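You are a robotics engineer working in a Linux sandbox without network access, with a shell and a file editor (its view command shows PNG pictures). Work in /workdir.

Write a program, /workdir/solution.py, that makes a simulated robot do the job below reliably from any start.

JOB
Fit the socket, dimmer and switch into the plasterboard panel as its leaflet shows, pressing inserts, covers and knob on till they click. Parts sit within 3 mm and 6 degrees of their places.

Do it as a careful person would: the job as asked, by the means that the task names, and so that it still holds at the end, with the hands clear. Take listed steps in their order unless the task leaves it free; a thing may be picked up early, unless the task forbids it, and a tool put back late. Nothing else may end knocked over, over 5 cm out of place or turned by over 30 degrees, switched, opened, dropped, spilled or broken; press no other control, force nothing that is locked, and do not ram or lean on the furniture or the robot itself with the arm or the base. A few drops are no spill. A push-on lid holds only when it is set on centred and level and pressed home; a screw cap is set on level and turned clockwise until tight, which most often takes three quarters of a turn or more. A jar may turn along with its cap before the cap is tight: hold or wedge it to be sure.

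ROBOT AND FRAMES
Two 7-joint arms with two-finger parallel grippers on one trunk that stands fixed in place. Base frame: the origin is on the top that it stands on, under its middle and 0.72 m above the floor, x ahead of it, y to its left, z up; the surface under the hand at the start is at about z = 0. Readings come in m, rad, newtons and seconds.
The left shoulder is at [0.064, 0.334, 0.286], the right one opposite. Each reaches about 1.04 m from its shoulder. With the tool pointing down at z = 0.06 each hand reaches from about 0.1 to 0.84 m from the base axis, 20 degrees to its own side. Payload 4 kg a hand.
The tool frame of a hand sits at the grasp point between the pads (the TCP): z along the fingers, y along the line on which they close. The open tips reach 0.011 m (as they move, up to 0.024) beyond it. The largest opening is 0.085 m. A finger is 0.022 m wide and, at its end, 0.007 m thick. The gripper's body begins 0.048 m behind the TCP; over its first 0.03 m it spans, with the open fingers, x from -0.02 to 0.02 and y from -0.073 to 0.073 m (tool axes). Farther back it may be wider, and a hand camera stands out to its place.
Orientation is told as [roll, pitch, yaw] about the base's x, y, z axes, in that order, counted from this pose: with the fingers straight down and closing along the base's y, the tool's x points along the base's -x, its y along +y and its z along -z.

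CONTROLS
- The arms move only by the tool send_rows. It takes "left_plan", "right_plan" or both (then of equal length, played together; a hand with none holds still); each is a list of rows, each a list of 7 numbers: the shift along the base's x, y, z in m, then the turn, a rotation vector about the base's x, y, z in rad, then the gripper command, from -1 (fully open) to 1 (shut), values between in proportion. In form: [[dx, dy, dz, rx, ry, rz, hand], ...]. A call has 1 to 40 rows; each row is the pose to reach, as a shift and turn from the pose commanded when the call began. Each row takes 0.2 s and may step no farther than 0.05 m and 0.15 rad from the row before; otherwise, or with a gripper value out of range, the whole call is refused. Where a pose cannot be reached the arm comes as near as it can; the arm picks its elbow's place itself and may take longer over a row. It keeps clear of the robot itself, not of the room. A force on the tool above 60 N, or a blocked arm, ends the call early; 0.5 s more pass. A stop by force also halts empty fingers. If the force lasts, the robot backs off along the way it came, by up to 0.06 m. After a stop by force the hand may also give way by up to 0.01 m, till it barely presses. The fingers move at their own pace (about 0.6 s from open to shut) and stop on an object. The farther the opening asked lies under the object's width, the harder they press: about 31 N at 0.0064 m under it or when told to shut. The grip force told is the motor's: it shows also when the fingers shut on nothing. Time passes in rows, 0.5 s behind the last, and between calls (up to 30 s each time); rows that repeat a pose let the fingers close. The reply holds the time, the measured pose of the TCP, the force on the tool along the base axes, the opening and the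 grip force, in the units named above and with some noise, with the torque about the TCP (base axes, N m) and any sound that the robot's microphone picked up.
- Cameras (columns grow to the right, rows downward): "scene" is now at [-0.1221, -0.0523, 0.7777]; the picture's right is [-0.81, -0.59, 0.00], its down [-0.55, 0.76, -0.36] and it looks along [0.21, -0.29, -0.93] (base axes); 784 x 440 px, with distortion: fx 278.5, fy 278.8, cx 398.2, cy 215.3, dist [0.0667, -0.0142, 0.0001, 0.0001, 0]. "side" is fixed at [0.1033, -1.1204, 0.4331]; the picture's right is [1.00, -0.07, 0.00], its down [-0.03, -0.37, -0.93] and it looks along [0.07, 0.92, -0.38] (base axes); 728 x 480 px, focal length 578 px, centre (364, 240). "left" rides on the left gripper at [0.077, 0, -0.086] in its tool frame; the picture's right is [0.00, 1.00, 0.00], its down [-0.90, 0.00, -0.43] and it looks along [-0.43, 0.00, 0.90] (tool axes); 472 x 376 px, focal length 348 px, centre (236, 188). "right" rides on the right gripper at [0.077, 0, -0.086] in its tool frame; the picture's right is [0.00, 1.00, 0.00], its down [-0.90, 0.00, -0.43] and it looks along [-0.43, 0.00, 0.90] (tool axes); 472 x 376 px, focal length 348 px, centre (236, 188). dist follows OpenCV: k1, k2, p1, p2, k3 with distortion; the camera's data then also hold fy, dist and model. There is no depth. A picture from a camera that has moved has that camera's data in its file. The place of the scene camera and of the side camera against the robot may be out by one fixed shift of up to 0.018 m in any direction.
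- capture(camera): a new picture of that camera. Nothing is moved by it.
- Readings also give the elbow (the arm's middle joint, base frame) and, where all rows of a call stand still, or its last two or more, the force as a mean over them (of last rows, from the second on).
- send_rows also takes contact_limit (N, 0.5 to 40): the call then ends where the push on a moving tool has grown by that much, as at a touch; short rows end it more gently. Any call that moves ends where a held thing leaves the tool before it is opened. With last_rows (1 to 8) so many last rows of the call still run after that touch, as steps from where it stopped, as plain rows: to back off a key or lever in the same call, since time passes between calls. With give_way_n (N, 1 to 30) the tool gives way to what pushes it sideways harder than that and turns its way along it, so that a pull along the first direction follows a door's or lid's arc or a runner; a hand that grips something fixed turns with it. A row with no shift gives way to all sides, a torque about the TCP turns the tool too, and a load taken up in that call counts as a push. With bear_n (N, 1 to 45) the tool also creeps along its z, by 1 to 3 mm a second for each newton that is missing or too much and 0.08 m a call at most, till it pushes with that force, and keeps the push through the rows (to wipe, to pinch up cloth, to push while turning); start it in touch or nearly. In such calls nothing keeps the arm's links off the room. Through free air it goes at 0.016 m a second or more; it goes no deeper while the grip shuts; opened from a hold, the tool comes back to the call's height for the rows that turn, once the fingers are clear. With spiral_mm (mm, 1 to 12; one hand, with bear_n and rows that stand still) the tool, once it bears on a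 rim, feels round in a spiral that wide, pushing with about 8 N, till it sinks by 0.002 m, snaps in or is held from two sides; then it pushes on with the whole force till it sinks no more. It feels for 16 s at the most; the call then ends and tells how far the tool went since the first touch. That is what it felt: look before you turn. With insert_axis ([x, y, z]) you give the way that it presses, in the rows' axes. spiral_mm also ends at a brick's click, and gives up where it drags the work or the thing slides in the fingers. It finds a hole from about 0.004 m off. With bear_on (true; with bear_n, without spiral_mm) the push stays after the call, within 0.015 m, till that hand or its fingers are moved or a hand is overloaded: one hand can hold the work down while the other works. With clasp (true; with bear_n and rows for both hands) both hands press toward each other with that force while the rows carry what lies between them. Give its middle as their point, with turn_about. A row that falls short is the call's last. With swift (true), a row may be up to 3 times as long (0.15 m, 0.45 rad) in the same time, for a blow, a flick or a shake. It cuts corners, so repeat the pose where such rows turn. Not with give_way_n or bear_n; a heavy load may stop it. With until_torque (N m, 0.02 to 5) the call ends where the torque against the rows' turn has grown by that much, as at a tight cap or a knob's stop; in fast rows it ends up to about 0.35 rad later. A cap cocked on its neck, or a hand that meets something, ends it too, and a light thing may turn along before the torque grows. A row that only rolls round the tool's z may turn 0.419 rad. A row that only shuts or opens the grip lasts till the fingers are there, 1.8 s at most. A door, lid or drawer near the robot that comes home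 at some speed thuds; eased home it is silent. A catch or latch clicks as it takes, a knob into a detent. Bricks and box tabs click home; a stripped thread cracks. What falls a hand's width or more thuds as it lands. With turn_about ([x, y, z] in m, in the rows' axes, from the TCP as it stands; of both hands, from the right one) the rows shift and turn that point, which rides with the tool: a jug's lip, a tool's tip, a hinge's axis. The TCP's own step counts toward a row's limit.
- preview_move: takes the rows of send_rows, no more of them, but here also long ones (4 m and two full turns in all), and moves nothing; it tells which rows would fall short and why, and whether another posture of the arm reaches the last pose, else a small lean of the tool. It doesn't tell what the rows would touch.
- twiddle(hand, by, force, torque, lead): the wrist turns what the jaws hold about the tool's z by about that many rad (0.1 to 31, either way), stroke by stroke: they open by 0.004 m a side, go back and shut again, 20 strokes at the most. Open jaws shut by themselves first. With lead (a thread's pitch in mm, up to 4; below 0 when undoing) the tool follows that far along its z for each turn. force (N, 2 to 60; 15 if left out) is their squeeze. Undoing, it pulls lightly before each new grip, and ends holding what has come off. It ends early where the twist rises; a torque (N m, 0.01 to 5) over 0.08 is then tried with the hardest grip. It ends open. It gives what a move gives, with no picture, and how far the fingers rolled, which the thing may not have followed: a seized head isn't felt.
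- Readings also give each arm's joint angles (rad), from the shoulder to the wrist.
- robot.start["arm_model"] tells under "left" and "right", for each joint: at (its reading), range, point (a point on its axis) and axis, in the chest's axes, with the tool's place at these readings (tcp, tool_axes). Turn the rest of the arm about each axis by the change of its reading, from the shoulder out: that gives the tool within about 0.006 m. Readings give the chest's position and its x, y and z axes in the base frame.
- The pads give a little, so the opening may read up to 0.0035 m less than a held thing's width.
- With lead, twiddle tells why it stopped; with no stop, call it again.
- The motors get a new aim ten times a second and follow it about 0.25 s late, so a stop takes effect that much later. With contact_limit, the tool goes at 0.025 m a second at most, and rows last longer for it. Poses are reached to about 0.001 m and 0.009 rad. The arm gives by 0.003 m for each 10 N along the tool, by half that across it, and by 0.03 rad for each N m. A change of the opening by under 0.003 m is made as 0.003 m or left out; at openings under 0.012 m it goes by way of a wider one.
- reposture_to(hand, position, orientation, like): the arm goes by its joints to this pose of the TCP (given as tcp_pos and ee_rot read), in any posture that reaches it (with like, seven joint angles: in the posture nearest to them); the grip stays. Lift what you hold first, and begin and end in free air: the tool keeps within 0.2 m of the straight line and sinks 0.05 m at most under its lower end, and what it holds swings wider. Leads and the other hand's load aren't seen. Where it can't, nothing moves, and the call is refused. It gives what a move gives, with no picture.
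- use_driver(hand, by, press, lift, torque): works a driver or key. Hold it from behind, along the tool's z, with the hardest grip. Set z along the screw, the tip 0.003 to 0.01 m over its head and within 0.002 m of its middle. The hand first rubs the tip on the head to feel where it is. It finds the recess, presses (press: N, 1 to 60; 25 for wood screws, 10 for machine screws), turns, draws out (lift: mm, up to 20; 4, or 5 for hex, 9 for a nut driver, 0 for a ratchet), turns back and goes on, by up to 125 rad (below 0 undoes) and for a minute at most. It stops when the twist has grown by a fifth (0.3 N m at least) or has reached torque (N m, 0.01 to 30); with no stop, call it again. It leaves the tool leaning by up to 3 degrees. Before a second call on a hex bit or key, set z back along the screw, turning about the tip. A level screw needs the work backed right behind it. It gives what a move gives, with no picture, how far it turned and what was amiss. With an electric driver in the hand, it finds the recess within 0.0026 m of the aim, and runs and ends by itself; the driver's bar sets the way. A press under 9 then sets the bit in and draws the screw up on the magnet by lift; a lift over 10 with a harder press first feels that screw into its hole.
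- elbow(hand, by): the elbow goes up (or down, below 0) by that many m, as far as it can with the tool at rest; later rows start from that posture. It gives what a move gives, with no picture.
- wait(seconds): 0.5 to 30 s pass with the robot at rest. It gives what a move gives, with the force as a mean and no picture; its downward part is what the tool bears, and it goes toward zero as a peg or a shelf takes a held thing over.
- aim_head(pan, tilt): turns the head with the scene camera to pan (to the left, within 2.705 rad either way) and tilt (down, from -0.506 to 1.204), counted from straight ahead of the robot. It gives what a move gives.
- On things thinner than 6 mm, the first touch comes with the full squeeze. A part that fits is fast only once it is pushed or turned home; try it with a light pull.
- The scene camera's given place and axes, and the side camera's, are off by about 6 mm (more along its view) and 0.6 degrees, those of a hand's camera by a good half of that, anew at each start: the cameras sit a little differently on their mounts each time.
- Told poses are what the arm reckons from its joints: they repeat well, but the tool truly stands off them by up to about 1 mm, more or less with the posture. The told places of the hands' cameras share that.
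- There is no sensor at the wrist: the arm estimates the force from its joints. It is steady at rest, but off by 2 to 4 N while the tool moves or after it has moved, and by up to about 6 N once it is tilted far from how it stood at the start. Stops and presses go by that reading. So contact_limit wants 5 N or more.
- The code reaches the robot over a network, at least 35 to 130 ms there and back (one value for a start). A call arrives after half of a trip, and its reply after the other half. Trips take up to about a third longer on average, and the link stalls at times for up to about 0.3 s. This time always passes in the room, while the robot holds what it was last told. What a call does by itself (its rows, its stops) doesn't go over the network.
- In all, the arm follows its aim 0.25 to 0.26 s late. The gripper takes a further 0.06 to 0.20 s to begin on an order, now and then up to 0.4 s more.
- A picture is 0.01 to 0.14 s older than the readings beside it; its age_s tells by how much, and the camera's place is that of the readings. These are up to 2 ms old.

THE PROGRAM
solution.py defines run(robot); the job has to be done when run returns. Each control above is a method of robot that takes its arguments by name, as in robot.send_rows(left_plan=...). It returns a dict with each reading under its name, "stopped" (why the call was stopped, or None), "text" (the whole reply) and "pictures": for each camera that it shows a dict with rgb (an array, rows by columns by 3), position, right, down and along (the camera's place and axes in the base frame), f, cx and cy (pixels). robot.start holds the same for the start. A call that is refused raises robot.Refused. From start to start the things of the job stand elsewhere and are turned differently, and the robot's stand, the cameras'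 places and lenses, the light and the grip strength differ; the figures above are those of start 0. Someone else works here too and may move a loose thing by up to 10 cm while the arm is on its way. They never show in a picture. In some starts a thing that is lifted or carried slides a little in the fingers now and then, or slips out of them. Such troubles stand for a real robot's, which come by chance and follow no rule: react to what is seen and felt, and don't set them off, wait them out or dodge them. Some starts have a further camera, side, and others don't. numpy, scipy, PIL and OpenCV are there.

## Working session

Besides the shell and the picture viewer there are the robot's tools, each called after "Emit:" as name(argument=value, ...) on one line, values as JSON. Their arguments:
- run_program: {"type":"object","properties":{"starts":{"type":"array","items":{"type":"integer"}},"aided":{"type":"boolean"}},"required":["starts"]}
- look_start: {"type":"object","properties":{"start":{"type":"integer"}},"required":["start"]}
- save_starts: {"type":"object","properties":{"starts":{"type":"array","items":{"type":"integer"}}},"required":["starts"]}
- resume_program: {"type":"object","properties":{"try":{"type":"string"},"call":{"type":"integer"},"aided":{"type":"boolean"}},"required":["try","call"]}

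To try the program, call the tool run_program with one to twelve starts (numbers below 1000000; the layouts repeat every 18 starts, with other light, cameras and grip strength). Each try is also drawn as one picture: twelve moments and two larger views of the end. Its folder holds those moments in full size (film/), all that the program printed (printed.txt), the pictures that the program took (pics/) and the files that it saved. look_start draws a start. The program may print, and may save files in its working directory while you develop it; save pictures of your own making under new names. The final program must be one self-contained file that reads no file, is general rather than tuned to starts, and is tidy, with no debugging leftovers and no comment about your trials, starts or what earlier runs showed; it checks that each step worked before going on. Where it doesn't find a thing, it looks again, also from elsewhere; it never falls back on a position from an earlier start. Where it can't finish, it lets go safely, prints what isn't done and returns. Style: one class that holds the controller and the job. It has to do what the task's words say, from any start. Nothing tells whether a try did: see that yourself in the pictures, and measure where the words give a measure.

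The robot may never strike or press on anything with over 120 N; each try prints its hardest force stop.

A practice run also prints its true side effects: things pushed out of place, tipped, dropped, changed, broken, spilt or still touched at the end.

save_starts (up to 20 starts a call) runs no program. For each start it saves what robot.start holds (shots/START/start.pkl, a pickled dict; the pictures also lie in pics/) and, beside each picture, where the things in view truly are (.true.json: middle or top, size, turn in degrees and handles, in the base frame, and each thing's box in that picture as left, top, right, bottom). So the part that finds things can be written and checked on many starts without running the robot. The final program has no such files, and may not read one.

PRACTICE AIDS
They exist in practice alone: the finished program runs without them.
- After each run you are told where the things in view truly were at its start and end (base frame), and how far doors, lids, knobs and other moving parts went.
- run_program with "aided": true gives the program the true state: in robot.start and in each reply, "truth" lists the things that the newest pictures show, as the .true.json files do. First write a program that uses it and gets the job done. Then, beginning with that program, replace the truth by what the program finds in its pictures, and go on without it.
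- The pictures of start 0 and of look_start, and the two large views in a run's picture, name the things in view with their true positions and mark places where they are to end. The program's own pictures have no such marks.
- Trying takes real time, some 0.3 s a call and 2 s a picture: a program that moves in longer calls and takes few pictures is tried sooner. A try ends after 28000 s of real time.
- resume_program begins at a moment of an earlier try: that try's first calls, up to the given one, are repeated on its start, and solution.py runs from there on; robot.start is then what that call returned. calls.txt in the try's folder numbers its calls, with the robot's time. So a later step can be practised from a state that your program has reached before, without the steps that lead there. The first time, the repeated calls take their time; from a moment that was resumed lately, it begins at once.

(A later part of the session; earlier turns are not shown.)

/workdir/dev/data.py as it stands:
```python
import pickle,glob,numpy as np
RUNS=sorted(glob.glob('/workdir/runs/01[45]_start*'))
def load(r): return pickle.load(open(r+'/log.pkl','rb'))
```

View /tmp/m.png

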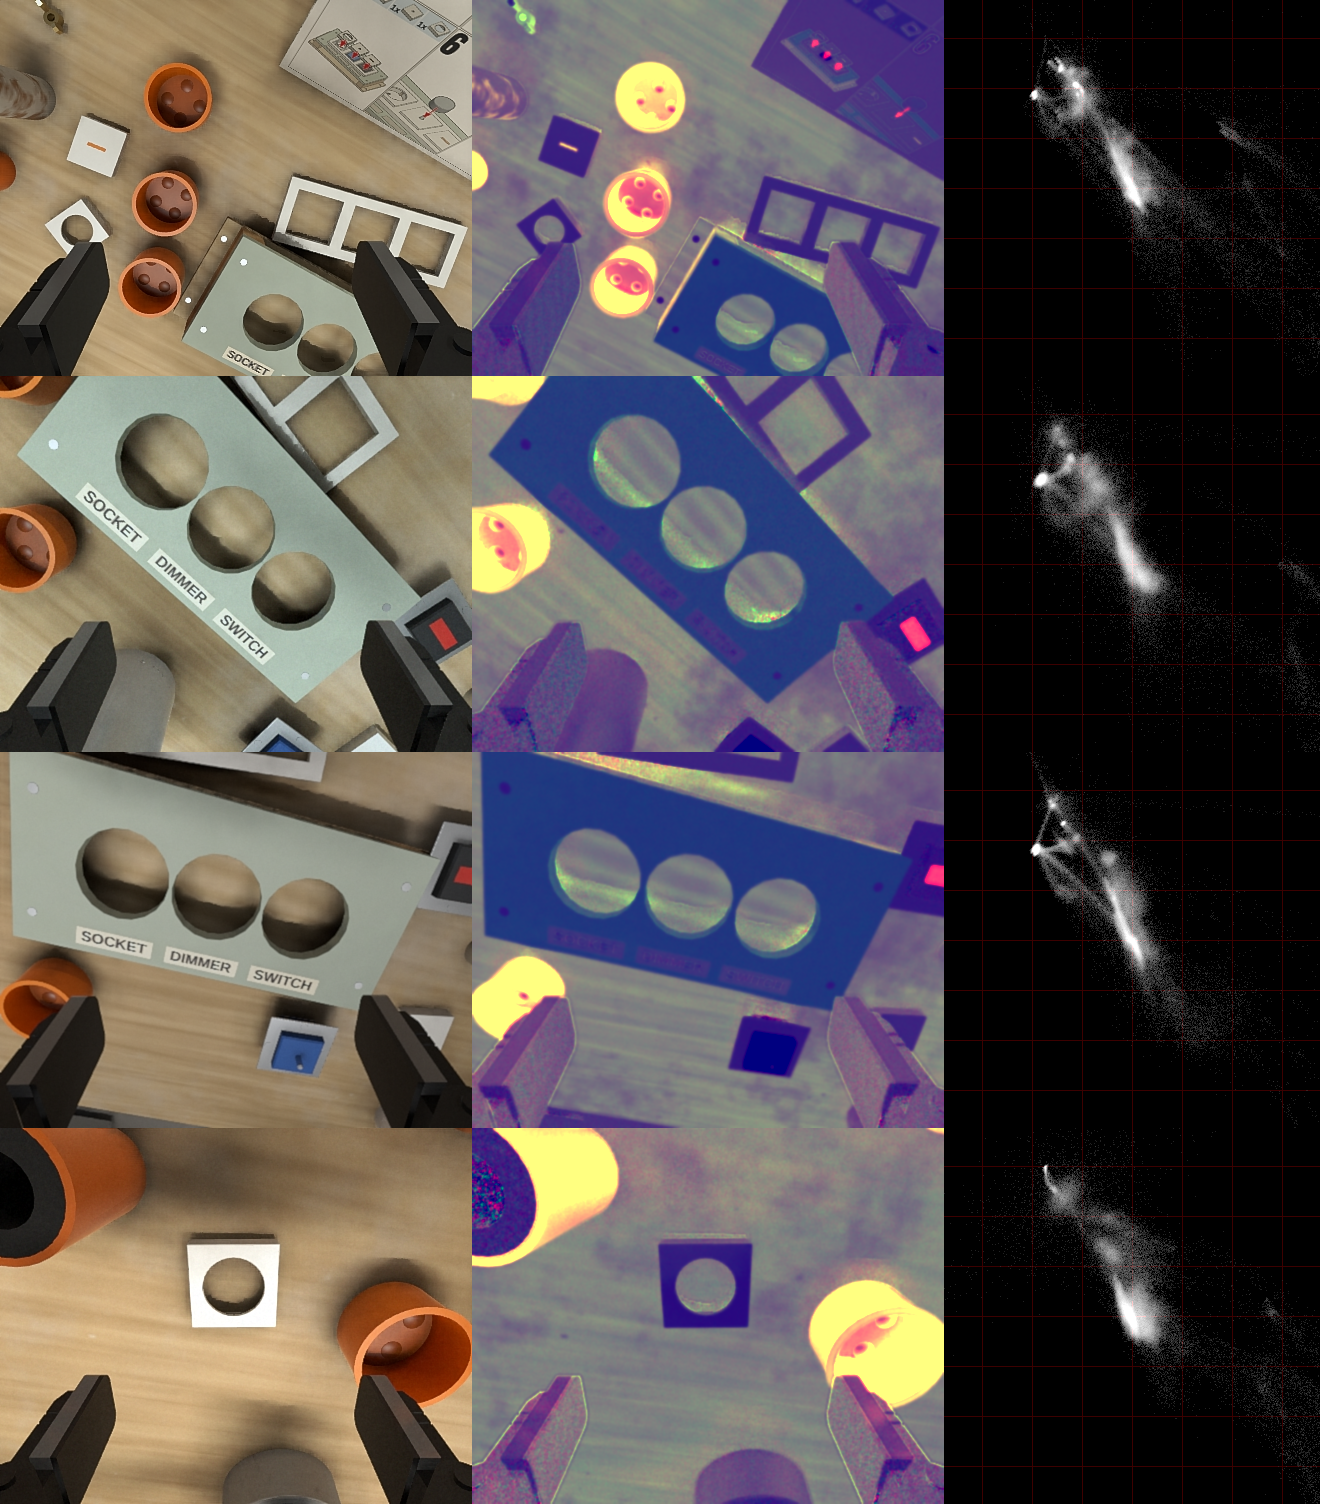

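```bash
mkdir -p /workdir/src; cd /workdir; cat > src/a_head.py <<'EOF'
"""Fits a socket, a dimmer and a switch into a plasterboard panel.

The order is the leaflet's: wall boxes, inserts, frame, covers, knob.  Things are
found by their colours and then measured by fitting their edges in the pictures.
Lengths are in metres, and poses are 4 x 4 matrices in the base frame.
"""
import itertools
from types import SimpleNamespace

import cv2
import numpy as np
from scipy.optimize import least_squares
from scipy.spatial.transform import Rotation

HANDS = ("left", "right")
WOOD, PALE, DARK, GREEN, ORANGE, BLUE, OTHER = 1, 2, 4, 8, 16, 32, 64
GREY = PALE | DARK
ANY = 127

BOARD_TOP = 0.056
PITCH = 0.071
FULL_OPENING = 0.085


# Geometry

def wrap(angle, period=2 * np.pi):
    return (angle + period / 2) % period - period / 2


def shifted(x=0.0, y=0.0, z=0.0, yaw=0.0):
    cos, sin = np.cos(yaw), np.sin(yaw)
    return np.array([[cos, -sin, 0, x], [sin, cos, 0, y], [0, 0, 1, z], [0, 0, 0, 1]])


def nudge(step):
    """The pose made of a shift (first three numbers) and a rotation vector."""
    pose = shifted(*step[:3])
    pose[:3, :3] = Rotation.from_rotvec(step[3:]).as_matrix()
    return pose


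def carried(pose, points):
    return points @ pose[:3, :3].T + pose[:3, 3]


def heading(pose):
    return np.arctan2(-pose[0, 1], pose[1, 1])


def circle(diameter, x=0.0, y=0.0, corners=24):
    angles = np.arange(corners) * 2 * np.pi / corners
    return np.c_[np.cos(angles), np.sin(angles)] * diameter / 2 + (x, y)


def rectangle(length, width=None, x=0.0, y=0.0):
    half = np.array([length, width or length]) / 2
    return np.array([[-1, -1], [1, -1], [1, 1], [-1, 1]]) * half + (x, y)


def rim(outline, z, spacing=0.003):
    """Points along an outline at a height, each followed by its tangent."""
    rows = []
    for start, end in zip(outline, np.roll(outline, -1, axis=0)):
        length = np.linalg.norm(end - start)
        count = max(1, round(length / spacing))
        for share in (np.arange(count) + 0.5) / count:
            rows.append([*(start + share * (end - start)), z, *((end - start) / length), 0])
    return np.array(rows)


def dots(outline, z, spacing=0.012):
    return rim(outline, z, spacing)[:, :3]


def ring(diameter, z, count=8, x=0.0):
    return np.c_[circle(diameter, x, corners=count), np.full(count, z)]


def corners(solid):
    outline, bottom, top = solid
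    return np.array([[*corner, z] for corner in outline for z in (bottom, top)])


def hidden(points, eye, pose, solid):
    """Which of the points a convex prism hides from the eye."""
    outline, bottom, top = solid
    sides = np.roll(outline, -1, axis=0) - outline
    normals = np.c_[sides[:, 1], -sides[:, 0]] / np.linalg.norm(sides, axis=1, keepdims=True)
    limits = np.r_[(normals * outline).sum(axis=1), top, -bottom] - 0.0004
    normals = np.r_[np.c_[normals, np.zeros(len(normals))], [[0, 0, 1], [0, 0, -1]]]
    back = np.linalg.inv(pose)
    start = carried(back, points) @ normals.T - limits
    rate = carried(back, eye) @ normals.T - limits - start
    crossing = -start / np.where(np.abs(rate) < 1e-9, 1e-9, rate)
    enters = np.where(rate < 0, crossing, 0).max(axis=1)
    return enters < np.where(rate < 0, 1, crossing).min(axis=1)


def fingertip(opening):
    """How far the fingertips reach beyond the TCP."""
    return np.sqrt(0.0571 ** 2 - (opening / 2 - 0.0049) ** 2) - 0.0325


def finger_solids(opening):
    """The pads and knuckles, in the tool frame."""
    tip = fingertip(opening)
    pieces = ((0.022, 0.008, 0.0, 0.019), (0.022, 0.014, 0.019, 0.038),
              (0.038, 0.033, 0.038, 0.07))
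    return [(rectangle(wide, thick, y=side * (opening + thick) / 2), tip - far, tip - near)
            for wide, thick, near, far in pieces for side in (-1, 1)]


EOF
cat > src/b_shapes.py <<'EOF'
# The things of the job.  Each has its origin in the middle of its underside and its x
# along the panel.  solids are convex prisms, edges are what a fit follows, and spots are
# (points, colours, least share of them); the first spots hold however the thing is turned.

def shape(solids, edges, spots, period, **handling):
    return SimpleNamespace(solids=solids, edges=np.vstack(edges), spots=spots, period=period,
                           height=max(top for _, _, top in solids), **handling)


def insert(boss, top, marks, spots, extra=()):
    plate = rectangle(0.070)
    return shape(
        [(circle(0.054), 0, 0.028), (plate, 0.028, 0.029), (boss, 0.029, top), *extra],
        [rim(plate, 0.029), rim(boss, top), rim(boss, 0.029), *marks],
        [*spots, (dots(rectangle(0.063), 0.029), GREY, 0.7),
         (dots(rectangle(0.077), 0.029), ANY - GREY, 0.5),
         (dots(rectangle(0.09), 0.015), WOOD, 0.3)], np.pi)


def cover(marks, spots):
    face = rectangle(0.055)
    return shape(
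        [(face, 0, 0.014)], [rim(face, 0.014), rim(face, 0, 0.006), *marks],
        [(ring(0.046, 0.014), PALE, 0.8), *spots, (dots(rectangle(0.049), 0.014), PALE, 0.8),
         (dots(rectangle(0.061), 0.014), ANY - PALE, 0.5),
         (dots(rectangle(0.075), 0.007), WOOD, 0.3)], np.pi)


GANGS = (-PITCH, 0.0, PITCH)
BOARD = rectangle(0.300, 0.140)
LABEL_Y = -0.0562
PANEL = shape(
    [(BOARD, 0, BOARD_TOP), (rectangle(0.34, 0.14), 0, 0.012)],
    [rim(BOARD, BOARD_TOP, 0.005), *(rim(circle(0.068, x), BOARD_TOP) for x in GANGS),
     *(rim(rectangle(0.060, 0.0153, x, LABEL_Y), BOARD_TOP, 0.004) for x in GANGS)],
    [(ring(0.12, BOARD_TOP, 16), GREEN, 0.25),
     (np.vstack([ring(0.056, BOARD_TOP, x=x) for x in GANGS]), ANY - GREEN, 0.7),
     (dots(rectangle(0.284, 0.084, y=0.001), BOARD_TOP, 0.03), GREEN, 0.7),
     (dots(rectangle(0.28, 0.01, y=-LABEL_Y), BOARD_TOP, 0.04), GREEN, 0.7),
     (dots(rectangle(0.19, 0.008, y=LABEL_Y), BOARD_TOP, 0.02), ANY - GREEN, 0.4),
     (dots(rectangle(0.32, 0.16), BOARD_TOP, 0.04), ANY - GREEN, 0.7)], 2 * np.pi)

SHAPES = {
    "wall box": shape(
        [(circle(0.067), 0, 0.046), (circle(0.070), 0.046, 0.047)],
        [rim(circle(0.070), 0.047), rim(circle(0.062), 0.047), rim(circle(0.067), 0)],
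        [(ring(0.03, 0.047), ORANGE, 0.8), (ring(0.064, 0.047, 16), ORANGE, 0.85),
         (ring(0.061, 0.002, 16), ORANGE, 0.8), (ring(0.1, 0.024, 16), WOOD, 0.4)], 0),
    "socket insert": insert(
        circle(0.044), 0.040,
        [rim(circle(0.038), 0.040), *(rim(circle(0.005, x, corners=12), 0.03)
                                      for x in (-0.0095, 0.0095))],
        [(np.vstack([ring(0.041, 0.04), ring(0.008, 0.04)]), GREY, 0.75)]),
    "dimmer insert": insert(
        rectangle(0.044), 0.038, [rim(circle(0.006, corners=8), 0.055)],
        [(ring(0.032, 0.038), BLUE, 0.7)], [(circle(0.006, corners=8), 0.038, 0.055)]),
    "switch insert": insert(
        rectangle(0.044), 0.040, [rim(rectangle(0.030, 0.012), 0.040, 0.002)],
        [(ring(0.005, 0.04, 4), ORANGE, 0.7), (dots(rectangle(0.024, 0.005), 0.04), ORANGE, 0.7),
         (dots(rectangle(0.036, 0.026), 0.04), GREY, 0.7)]),
    "frame": shape(
        [*((rectangle(0.223, 0.0125, y=y), 0, 0.012) for y in (-0.03425, 0.03425)),
         *((rectangle(0.0125, 0.081, x=x), 0, 0.012) for x in (-0.10525, 0.10525)),
         *((rectangle(0.015, 0.081, x=x), 0, 0.012) for x in (-PITCH / 2, PITCH / 2))],
        [rim(rectangle(0.223, 0.081), 0.012), rim(rectangle(0.223, 0.081), 0, 0.008),
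         *(rim(rectangle(0.056, x=x), 0.012) for x in GANGS)],
        [(ring(0.075, 0.012, 12), PALE, 0.5),
         (np.vstack([ring(0.04, 0.012, x=x) for x in GANGS]), WOOD, 0.5),
         (np.vstack([dots(rectangle(0.069, x=x), 0.012, 0.02) for x in GANGS]), PALE, 0.75),
         (dots(rectangle(0.232, 0.09), 0.012, 0.03), ANY - PALE, 0.6)], np.pi),
    "socket cover": cover(
        [rim(circle(0.038), 0.014)], [(ring(0.026, 0.014), ANY - PALE, 0.7)]),
    "dimmer cover": cover(
        [rim(circle(0.0085, corners=16), 0.014)],
        [(ring(0.017, 0.014, 12), PALE, 0.9), (ring(0.003, 0.014, 4), ANY - PALE, 0.5)]),
    "switch rocker": cover(
        [rim(rectangle(0.021, 0.0033), 0.014, 0.0015)],
        [(dots(rectangle(0.02, 0.014), 0.014, 0.02)[::2], PALE, 0.9),
         (dots(rectangle(0.018, 0.0005), 0.014, 0.005), ORANGE | WOOD | OTHER, 0.6)]),
    "knob": shape(
        [(circle(0.035), 0, 0.016)], [rim(circle(0.035, corners=36), 0.016), rim(circle(0.035), 0)],
        [(np.vstack([ring(0.012, 0.016), ring(0.029, 0.016)]), GREY, 0.85),
         (ring(0.041, 0.016, 16), ANY - PALE, 0.6), (ring(0.056, 0.008, 16), WOOD, 0.6)], 0),
}


EOF
cat > src/c_vision.py <<'EOF'
# Pictures

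def project(view, points, pose=None):
    pose = view.pose if pose is None else pose
    local = (points - pose[:3, 3]) @ pose[:3, :3]
    return local[..., :2] / np.maximum(local[..., 2:], 1e-3) * view.focal + view.centre


def colours_at(view, points):
    """The colour class of each point's pixel: 0 outside the picture or behind the fingers."""
    pixels = np.rint(project(view, points)).astype(int)
    rows, columns = view.colours.shape
    return view.colours[pixels[..., 1].clip(0, rows - 1), pixels[..., 0].clip(0, columns - 1)]


def chroma(rgb):
    """Log ratios red to green and green to blue, and the log of the brightness."""
    logs = np.log(cv2.GaussianBlur(rgb.astype(np.float32), (0, 0), 0.7) + 4)
    return np.dstack([logs[..., 0] - logs[..., 1], logs[..., 1] - logs[..., 2], logs.mean(axis=2)])


def bench_tint(tints):
    """The bench's own chroma in a picture, by which the camera's colour cast is removed."""
    samples = tints.reshape(-1, 3)[::7]
    tint = np.array([0.16, 0.29, 5.0])
    for radius in (0.12, 0.08, 0.05, 0.05):
        near = np.linalg.norm(samples[:, :2] - tint[:2], axis=1) < radius
        if near.mean() < 0.03:
            break
        tint = np.median(samples[near], axis=0)
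    return tint


def classify(tints):
    """Colour classes from chroma that is counted from the bench's."""
    red, yellow, light = np.moveaxis(tints, 2, 0)
    pallor = -(0.15 * red + 0.25 * yellow) / 0.085
    green = 0.6 * yellow - red
    return np.select(
        [(red > 0.2) & (light > -2.3), pallor > 1.6, (pallor > 0.5) & (green > 0.042),
         (pallor > 0.52) & (light > -0.55), pallor > 0.52, (pallor > -0.9) & (abs(green) < 0.08)],
        [ORANGE, BLUE, GREEN, PALE, DARK, WOOD], OTHER).astype(np.uint8)


def spot_shares(view, spots, places, yaws):
    """For each place and yaw, the share of the spots in sight that has the right colour."""
    points, wanted, _ = spots
    turned = (points[:, 0] + 1j * points[:, 1]) * np.exp(1j * yaws)[:, None]
    heights = np.broadcast_to(points[:, 2], turned.shape)
    found = colours_at(view, places[:, None] + np.stack([turned.real, turned.imag, heights], -1))
    in_sight = np.maximum((found > 0).sum(axis=1), 0.7 * len(points))
    return (found & wanted > 0).sum(axis=1) / in_sight


def sightings(view, form, level=0.0, most=5):
    """Rough poses, the best first, at which a thing standing at that level shows its colours."""
    eye = view.pose[:3, 3]
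    size = np.ptp(form.edges[:, 1])
    stride = max(2, round(size / 30 * view.focal[0] / eye[2]))
    rows, columns = np.nonzero(view.colours[::stride, ::stride])
    rays = np.c_[(np.c_[columns, rows] * stride - view.centre) / view.focal, np.ones(len(rows))]
    rays = rays @ view.pose[:3, :3].T
    rays = rays[rays[:, 2] < -0.6 * np.linalg.norm(rays, axis=1)]
    places = eye + rays * ((level + form.height - eye[2]) / rays[:, 2:])
    places[:, 2] = level
    yaws, scores = np.zeros(len(places)), np.zeros(len(places))
    for number, spots in enumerate(form.spots):
        if number == 1 and form.period:
            turns = np.arange(0, form.period - 0.01, np.pi / 30)
            yaws = np.tile(turns, len(places))
            places, scores = places.repeat(len(turns), axis=0), scores.repeat(len(turns))
        batches = np.array_split(np.arange(len(places)), len(places) // 20000 + 1)
        shares = np.concatenate([spot_shares(view, spots, places[i], yaws[i]) for i in batches])
        good = shares >= spots[2]
        places, yaws, scores = places[good], yaws[good], (scores + shares)[good]
    poses = []
    while len(places) and len(poses) < most:
        best = scores.argmax()
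        apart = np.linalg.norm(places - places[best], axis=1)
        turn = wrap(yaws - yaws[best], form.period or 1)
        alike = (apart < size / 4) & (abs(turn) < 0.4) & (scores > scores[best] - 0.05)
        poses.append(shifted(*places[alike].mean(axis=0), yaws[best] + turn[alike].mean()))
        places, yaws, scores = (values[apart > size / 2] for values in (places, yaws, scores))
    return poses


def edge_profiles(view, points, tangents, reach):
    """Pixels, normals, and the contrast across the edge at quarter pixels along each normal."""
    pixels = project(view, points)
    along = project(view, points + 1e-4 * tangents) - pixels
    along /= np.linalg.norm(along, axis=1, keepdims=True) + 1e-12
    normals = along[:, ::-1] * (1, -1)
    steps = np.arange(-4 * reach - 3, 4 * reach + 4) / 4
    lines = pixels[:, None] + steps[:, None] * normals[:, None]
    values = sum(cv2.remap(view.image, (lines + side * along[:, None]).astype(np.float32), None,
                           cv2.INTER_CUBIC, borderMode=cv2.BORDER_REPLICATE) for side in (-1, 0, 1))
    return pixels, normals, np.linalg.norm(values[:, 6:] - values[:, :-6], axis=2) / 3


def fit_edges(view, form, pose, spread, axes=None, screens=()):
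    """Moves a pose, within about the spread along and about the axes, onto the picture's edges.

    screens are (pose, solid) that may hide edges.  Returns the pose, the share of the edges in
    sight that were found, and those edges with their pixels; None if too few are in sight.
    """
    axes = pose if axes is None else axes
    local = np.linalg.inv(axes) @ pose
    spread = np.array(spread)
    random = np.random.default_rng(0)
    step = np.zeros(6)

    def pose_at(units):
        return axes @ nudge(units * spread) @ local

    for stage in range(4):
        pose = pose_at(step)
        points = carried(pose, form.edges[:, :3])
        shown = colours_at(view, points) > 0
        for screen in [*((pose, solid) for solid in form.solids), *screens]:
            shown &= ~hidden(points, view.pose[:3, 3], *screen)
        if shown.sum() < 20:
            return None
        edges, points = form.edges[shown], points[shown]
        pixels = project(view, points)
        motion = np.stack([project(view, carried(pose_at(step + 0.01 * unit), edges[:, :3]))
                           - pixels for unit in np.eye(6)], axis=2) / 0.01
        reach = 2 if stage else int(min(2.5 * np.linalg.norm(motion, axis=(1, 2)).max(), 60)) + 2
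        _, normals, contrast = edge_profiles(view, points, edges[:, 3:] @ pose[:3, :3].T, reach)
        slopes = np.einsum("ni,nij->nj", normals, motion)
        index = np.arange(len(points))
        if stage == 0:
            for width in (1.0, 0.5, 0.25, 0.12, 0.06):
                blur = max(width * reach / 5, 0.5)
                merit = cv2.GaussianBlur(contrast / (contrast + 12), (0, 1), blur)
                tries = np.vstack([step, step + width * random.normal(size=(1200, 6))])
                cells = np.rint(4 * (tries @ slopes.T + reach)).astype(int).clip(0, 8 * reach)
                step = tries[np.argmax(merit[index, cells].mean(1) - 0.004 * (tries ** 2).sum(1))]
            continue
        before, middle, after = contrast[:, :-2], contrast[:, 1:-1], contrast[:, 2:]
        offsets = np.arange(1 - 4 * reach, 4 * reach) / 4
        peaks = np.where((middle > before) & (middle >= after), np.minimum(middle, 30), 0)
        best = (peaks * np.exp(-(offsets / 1.5) ** 2)).argmax(axis=1)
        before, middle, after = (values[index, best] for values in (before, middle, after))
        misses = offsets[best] + (before - after) / np.minimum(before - 2 * middle + after, -1e-6) / 8
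        trust = np.clip((peaks[index, best] - 4) / 12, 0, 1)
        change = np.zeros(6)
        for _ in range(5):
            weights = trust / (1 + ((misses - slopes @ change) / 0.4) ** 2)
            weighted = slopes.T * weights
            change = np.linalg.solve(weighted @ slopes + np.eye(6), weighted @ misses - step)
        step = step + change
    found = (trust > 0.1) & (abs(misses - slopes @ change) < 0.9)
    return SimpleNamespace(pose=pose_at(step), support=found.mean(), points=edges[found, :3],
                           pixels=(pixels + misses[:, None] * normals)[found],
                           normals=normals[found])


EOF
cat > dev/off.py <<'EOF'
import sys; sys.path.insert(0,'/workdir/dev')
from data import *
import time
from PIL import Image
exec(''.join(open(f'/workdir/src/{n}.py').read() for n in('a_head','b_shapes','c_vision')))
np.set_printoptions(precision=2,suppress=True,linewidth=200)
def mkview(e,tint=None):
    p=e['pic']; rgb=p['rgb']; focal=np.array([p['f'],p.get('fy',p['f'])]); centre=np.array([p['cx'],p['cy']])-.5
    if 'dist' in p: rgb=cv2.undistort(rgb,np.array([[focal[0],0,centre[0]],[0,focal[1],centre[1]],[0,0,1]]),np.array(p['dist'],float))
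    told=np.eye(4); told[:3]=np.array([p['right'],p['down'],p['along'],p['position']]).T
    t=chroma(rgb); col=classify(t-bench_tint(t))
    I=cv2.GaussianBlur(rgb.astype(np.float32),(0,0),0.6)@np.float32([[1/3,0.8,-.6],[1/3,0,1.2],[1/3,-.8,-.6]])
    v=SimpleNamespace(told=told,pose=told,focal=focal,centre=centre,colours=col,image=I,rgb=rgb,tag=e['tag'],cam=e['cam'])
    if e['pose'] is not None:
        T=np.eye(4); T[:3,:3]=e['pose'][1]; T[:3,3]=e['pose'][0]; v.tool=T
        m=np.zeros_like(col)
        for s in finger_solids(e['w']): cv2.fillConvexPoly(m,cv2.convexHull(np.int32(project(v,carried(T,corners(s))))),1)
        col[cv2.dilate(m,np.ones((21,21)))>0]=0
    col[[0,1,-2,-1]]=0; col[:,[0,1,-2,-1]]=0
    return v
PAL=np.zeros((128,3),np.uint8)
for k,c in{WOOD:(190,160,110),PALE:(255,255,255),DARK:(70,70,70),GREEN:(0,200,0),ORANGE:(255,90,0),BLUE:(0,0,255),OTHER:(255,0,255)}.items(): PAL[k]=c
def show(v,fits,sc=2,lab=False):
    im=cv2.resize(PAL[v.colours] if lab else v.rgb,None,fx=sc,fy=sc,interpolation=cv2.INTER_NEAREST if lab else cv2.INTER_CUBIC)
    for pts,col in fits:
        for u in project(v,pts):
            if np.all(np.abs(u)<2000): cv2.circle(im,tuple(np.round(((u+.5)*sc-.5)*16).astype(int).tolist()),14,col,-1,cv2.LINE_AA,4)
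    return im
def grid(ims,cols,f='/tmp/m.png'):
    h=max(i.shape[0] for i in ims); w=max(i.shape[1] for i in ims); M=np.zeros((h*((len(ims)+cols-1)//cols),w*cols,3),np.uint8)
    for k,i in enumerate(ims): M[k//cols*h:k//cols*h+i.shape[0],k%cols*w:k%cols*w+i.shape[1]]=i
    Image.fromarray(M).save(f)
def calibrate(views,panel):
    fits=[]
    for v in views:
        f=fit_edges(v,PANEL,panel,[.008,.008,.005,.01,.01,.025])
        if f and f.support>0.5 and len(f.points)>80: fits.append((v,f))
    def res(x):
        P=panel@nudge([x[6],x[7],x[8],0,0,x[9]]); M=nudge(x[:6])
        return np.concatenate([((project(v,carried(P,f.points),v.told@M)-f.pixels)*f.normals).sum(1) for v,f in fits]+[x/np.array([.005]*3+[.008]*3+[.05,.05,.0001,.2])])
    r=least_squares(res,np.zeros(10),loss='soft_l1',f_scale=0.5,x_scale=0.01)
    x=r.x
    return nudge(x[:6]),panel@nudge([x[6],x[7],x[8],0,0,x[9]]),x,np.median(abs(r.fun)),[round(f.support,2) for v,f in fits]
EOF
cat > dev/t1.py <<'EOF'
exec(open('/workdir/dev/off.py').read())
out={}
for r in RUNS:
    log,T=load(r); V=[mkview(e) for e in log if e['tag']!='start']
    t0=time.time(); S=sightings(V[0],PANEL); t1=time.time()
    if not S: print(r,'no panel'); continue
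    f=fit_edges(V[0],PANEL,S[0],[.006,.006,.001,.001,.001,.04])
    M,P,x,res,sup=calibrate([v for v in V if v.tag in('ring','cal')],f.pose)
    print(r[-8:],len(S),'%.1fs %.1fs'%(t1-t0,time.time()-t1),'%.2f'%f.support,P[:3,3]*1000,np.degrees(heading(P)).round(1),x*1000,'%.2f'%res,np.array(sup))
    out[r]=(M,P)
pickle.dump(out,open('/tmp/cal.pkl','wb'))
grid([show(v,[],1,True)[:376,:600] for v in V[:9]],3)
EOF
python dev/t1.py
```

```text
_start17 1 0.7s 1.0s 0.89 [370.07  89.44   1.08] -180.0 [ 1.87  1.67  3.82 -3.49  2.35  5.98 -3.02 -2.16 -0.07 -0.61] 0.18 [1. 1. 1. 1. 1. 1. 1. 1. 1.]
4_start8 1 0.6s 0.9s 0.86 [ 259.58 -280.31   -0.7 ] -90.1 [ 1.38  1.71 -4.53  1.24 -3.29 -1.56 -4.85 12.9   0.01 10.48] 0.16 [1.   0.98 1.   0.97 1.   1.   1.   1.   1.  ]
5_start1 1 0.5s 0.8s 0.86 [ 259.95 -279.32   -0.69] -90.1 [ 2.81 -0.56  1.6   3.36  5.21 -1.39 -8.28  6.9  -2.71 -1.29] 0.21 [1.   1.   1.   1.   1.   1.   0.99 1.   1.  ]
_start10 1 0.6s 0.6s 0.89 [ 259.81 -279.81    0.76] -90.0 [ 1.21  1.33 -4.83  0.87 -6.34  3.96 -4.52  3.94 -1.29 -3.  ] 0.20 [1.   1.   1.   1.   1.   1.   0.98 1.   0.99]
_start11 1 0.5s 0.7s 0.95 [ 259.87 -279.42    0.36] -89.9 [ 0.47  3.87 -5.39  4.49  4.18 -2.5  12.06 -5.27 -0.69  2.73] 0.23 [1.   0.97 1.   1.   1.   1.   0.99 1.   0.99]
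_start13 1 0.4s 0.8s 0.84 [ 260.32 -280.12    0.27] -90.0 [ 0.1   0.23 -1.03  3.22  2.57 -3.41  3.24 -7.13  0.01  2.55] 0.20 [0.99 1.   1.   1.   1.   1.   0.99 0.99 0.98]
_start14 1 0.5s 0.8s 0.92 [ 260.01 -280.06   -0.32] -90.0 [-0.73  1.48  2.39  3.33  0.99  2.81 -5.6  -3.43  0.88  3.1 ] 0.18 [1.   1.   1.   1.   1.   1.   0.98 1.   0.99]
_start34 1 0.4s 0.6s 0.84 [ 259.67 -279.58    1.68] -90.0 [ -3.85  -0.93  -0.53  -1.26  -1.08  -2.38 -17.74 -12.03  -0.01   2.87] 0.19 [1.   0.89 1.   1.   1.   1.   1.   1.  ]
5_start4 1 0.6s 0.7s 0.65 [ 260.84 -280.95    1.19] -90.0 [  1.61   2.77   0.13   4.77   3.85   2.47 -11.67 -11.71   0.05   8.92] 0.23 [1.   1.   1.   1.   1.   1.   0.97 1.   0.99]
5_start5 1 0.6s 1.0s 0.82 [ 260.07 -279.91    0.84] -90.0 [  1.12   4.79  -0.06   0.28   0.3    2.11 -11.23 -11.12  -0.97  15.78] 0.20 [1.   1.   1.   1.   1.   1.   0.97 1.   0.99]
_start53 1 0.4s 0.8s 0.88 [369.23  88.88   0.98] -180.0 [  0.57   0.14   0.22   0.25   2.5   -4.2   -0.81  11.15   0.04 -17.77] 0.20 [1. 1. 1. 1. 1. 1. 1. 1. 1.]
5_start7 1 0.6s 0.8s 0.85 [ 258.9  -280.2     1.25] -90.0 [ 0.65 -3.35 -6.13  2.31  2.82 -1.61 -5.23 -8.26 -0.54 -1.03] 0.19 [1.   1.   1.   1.   1.   1.   0.99 1.   1.  ]
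```

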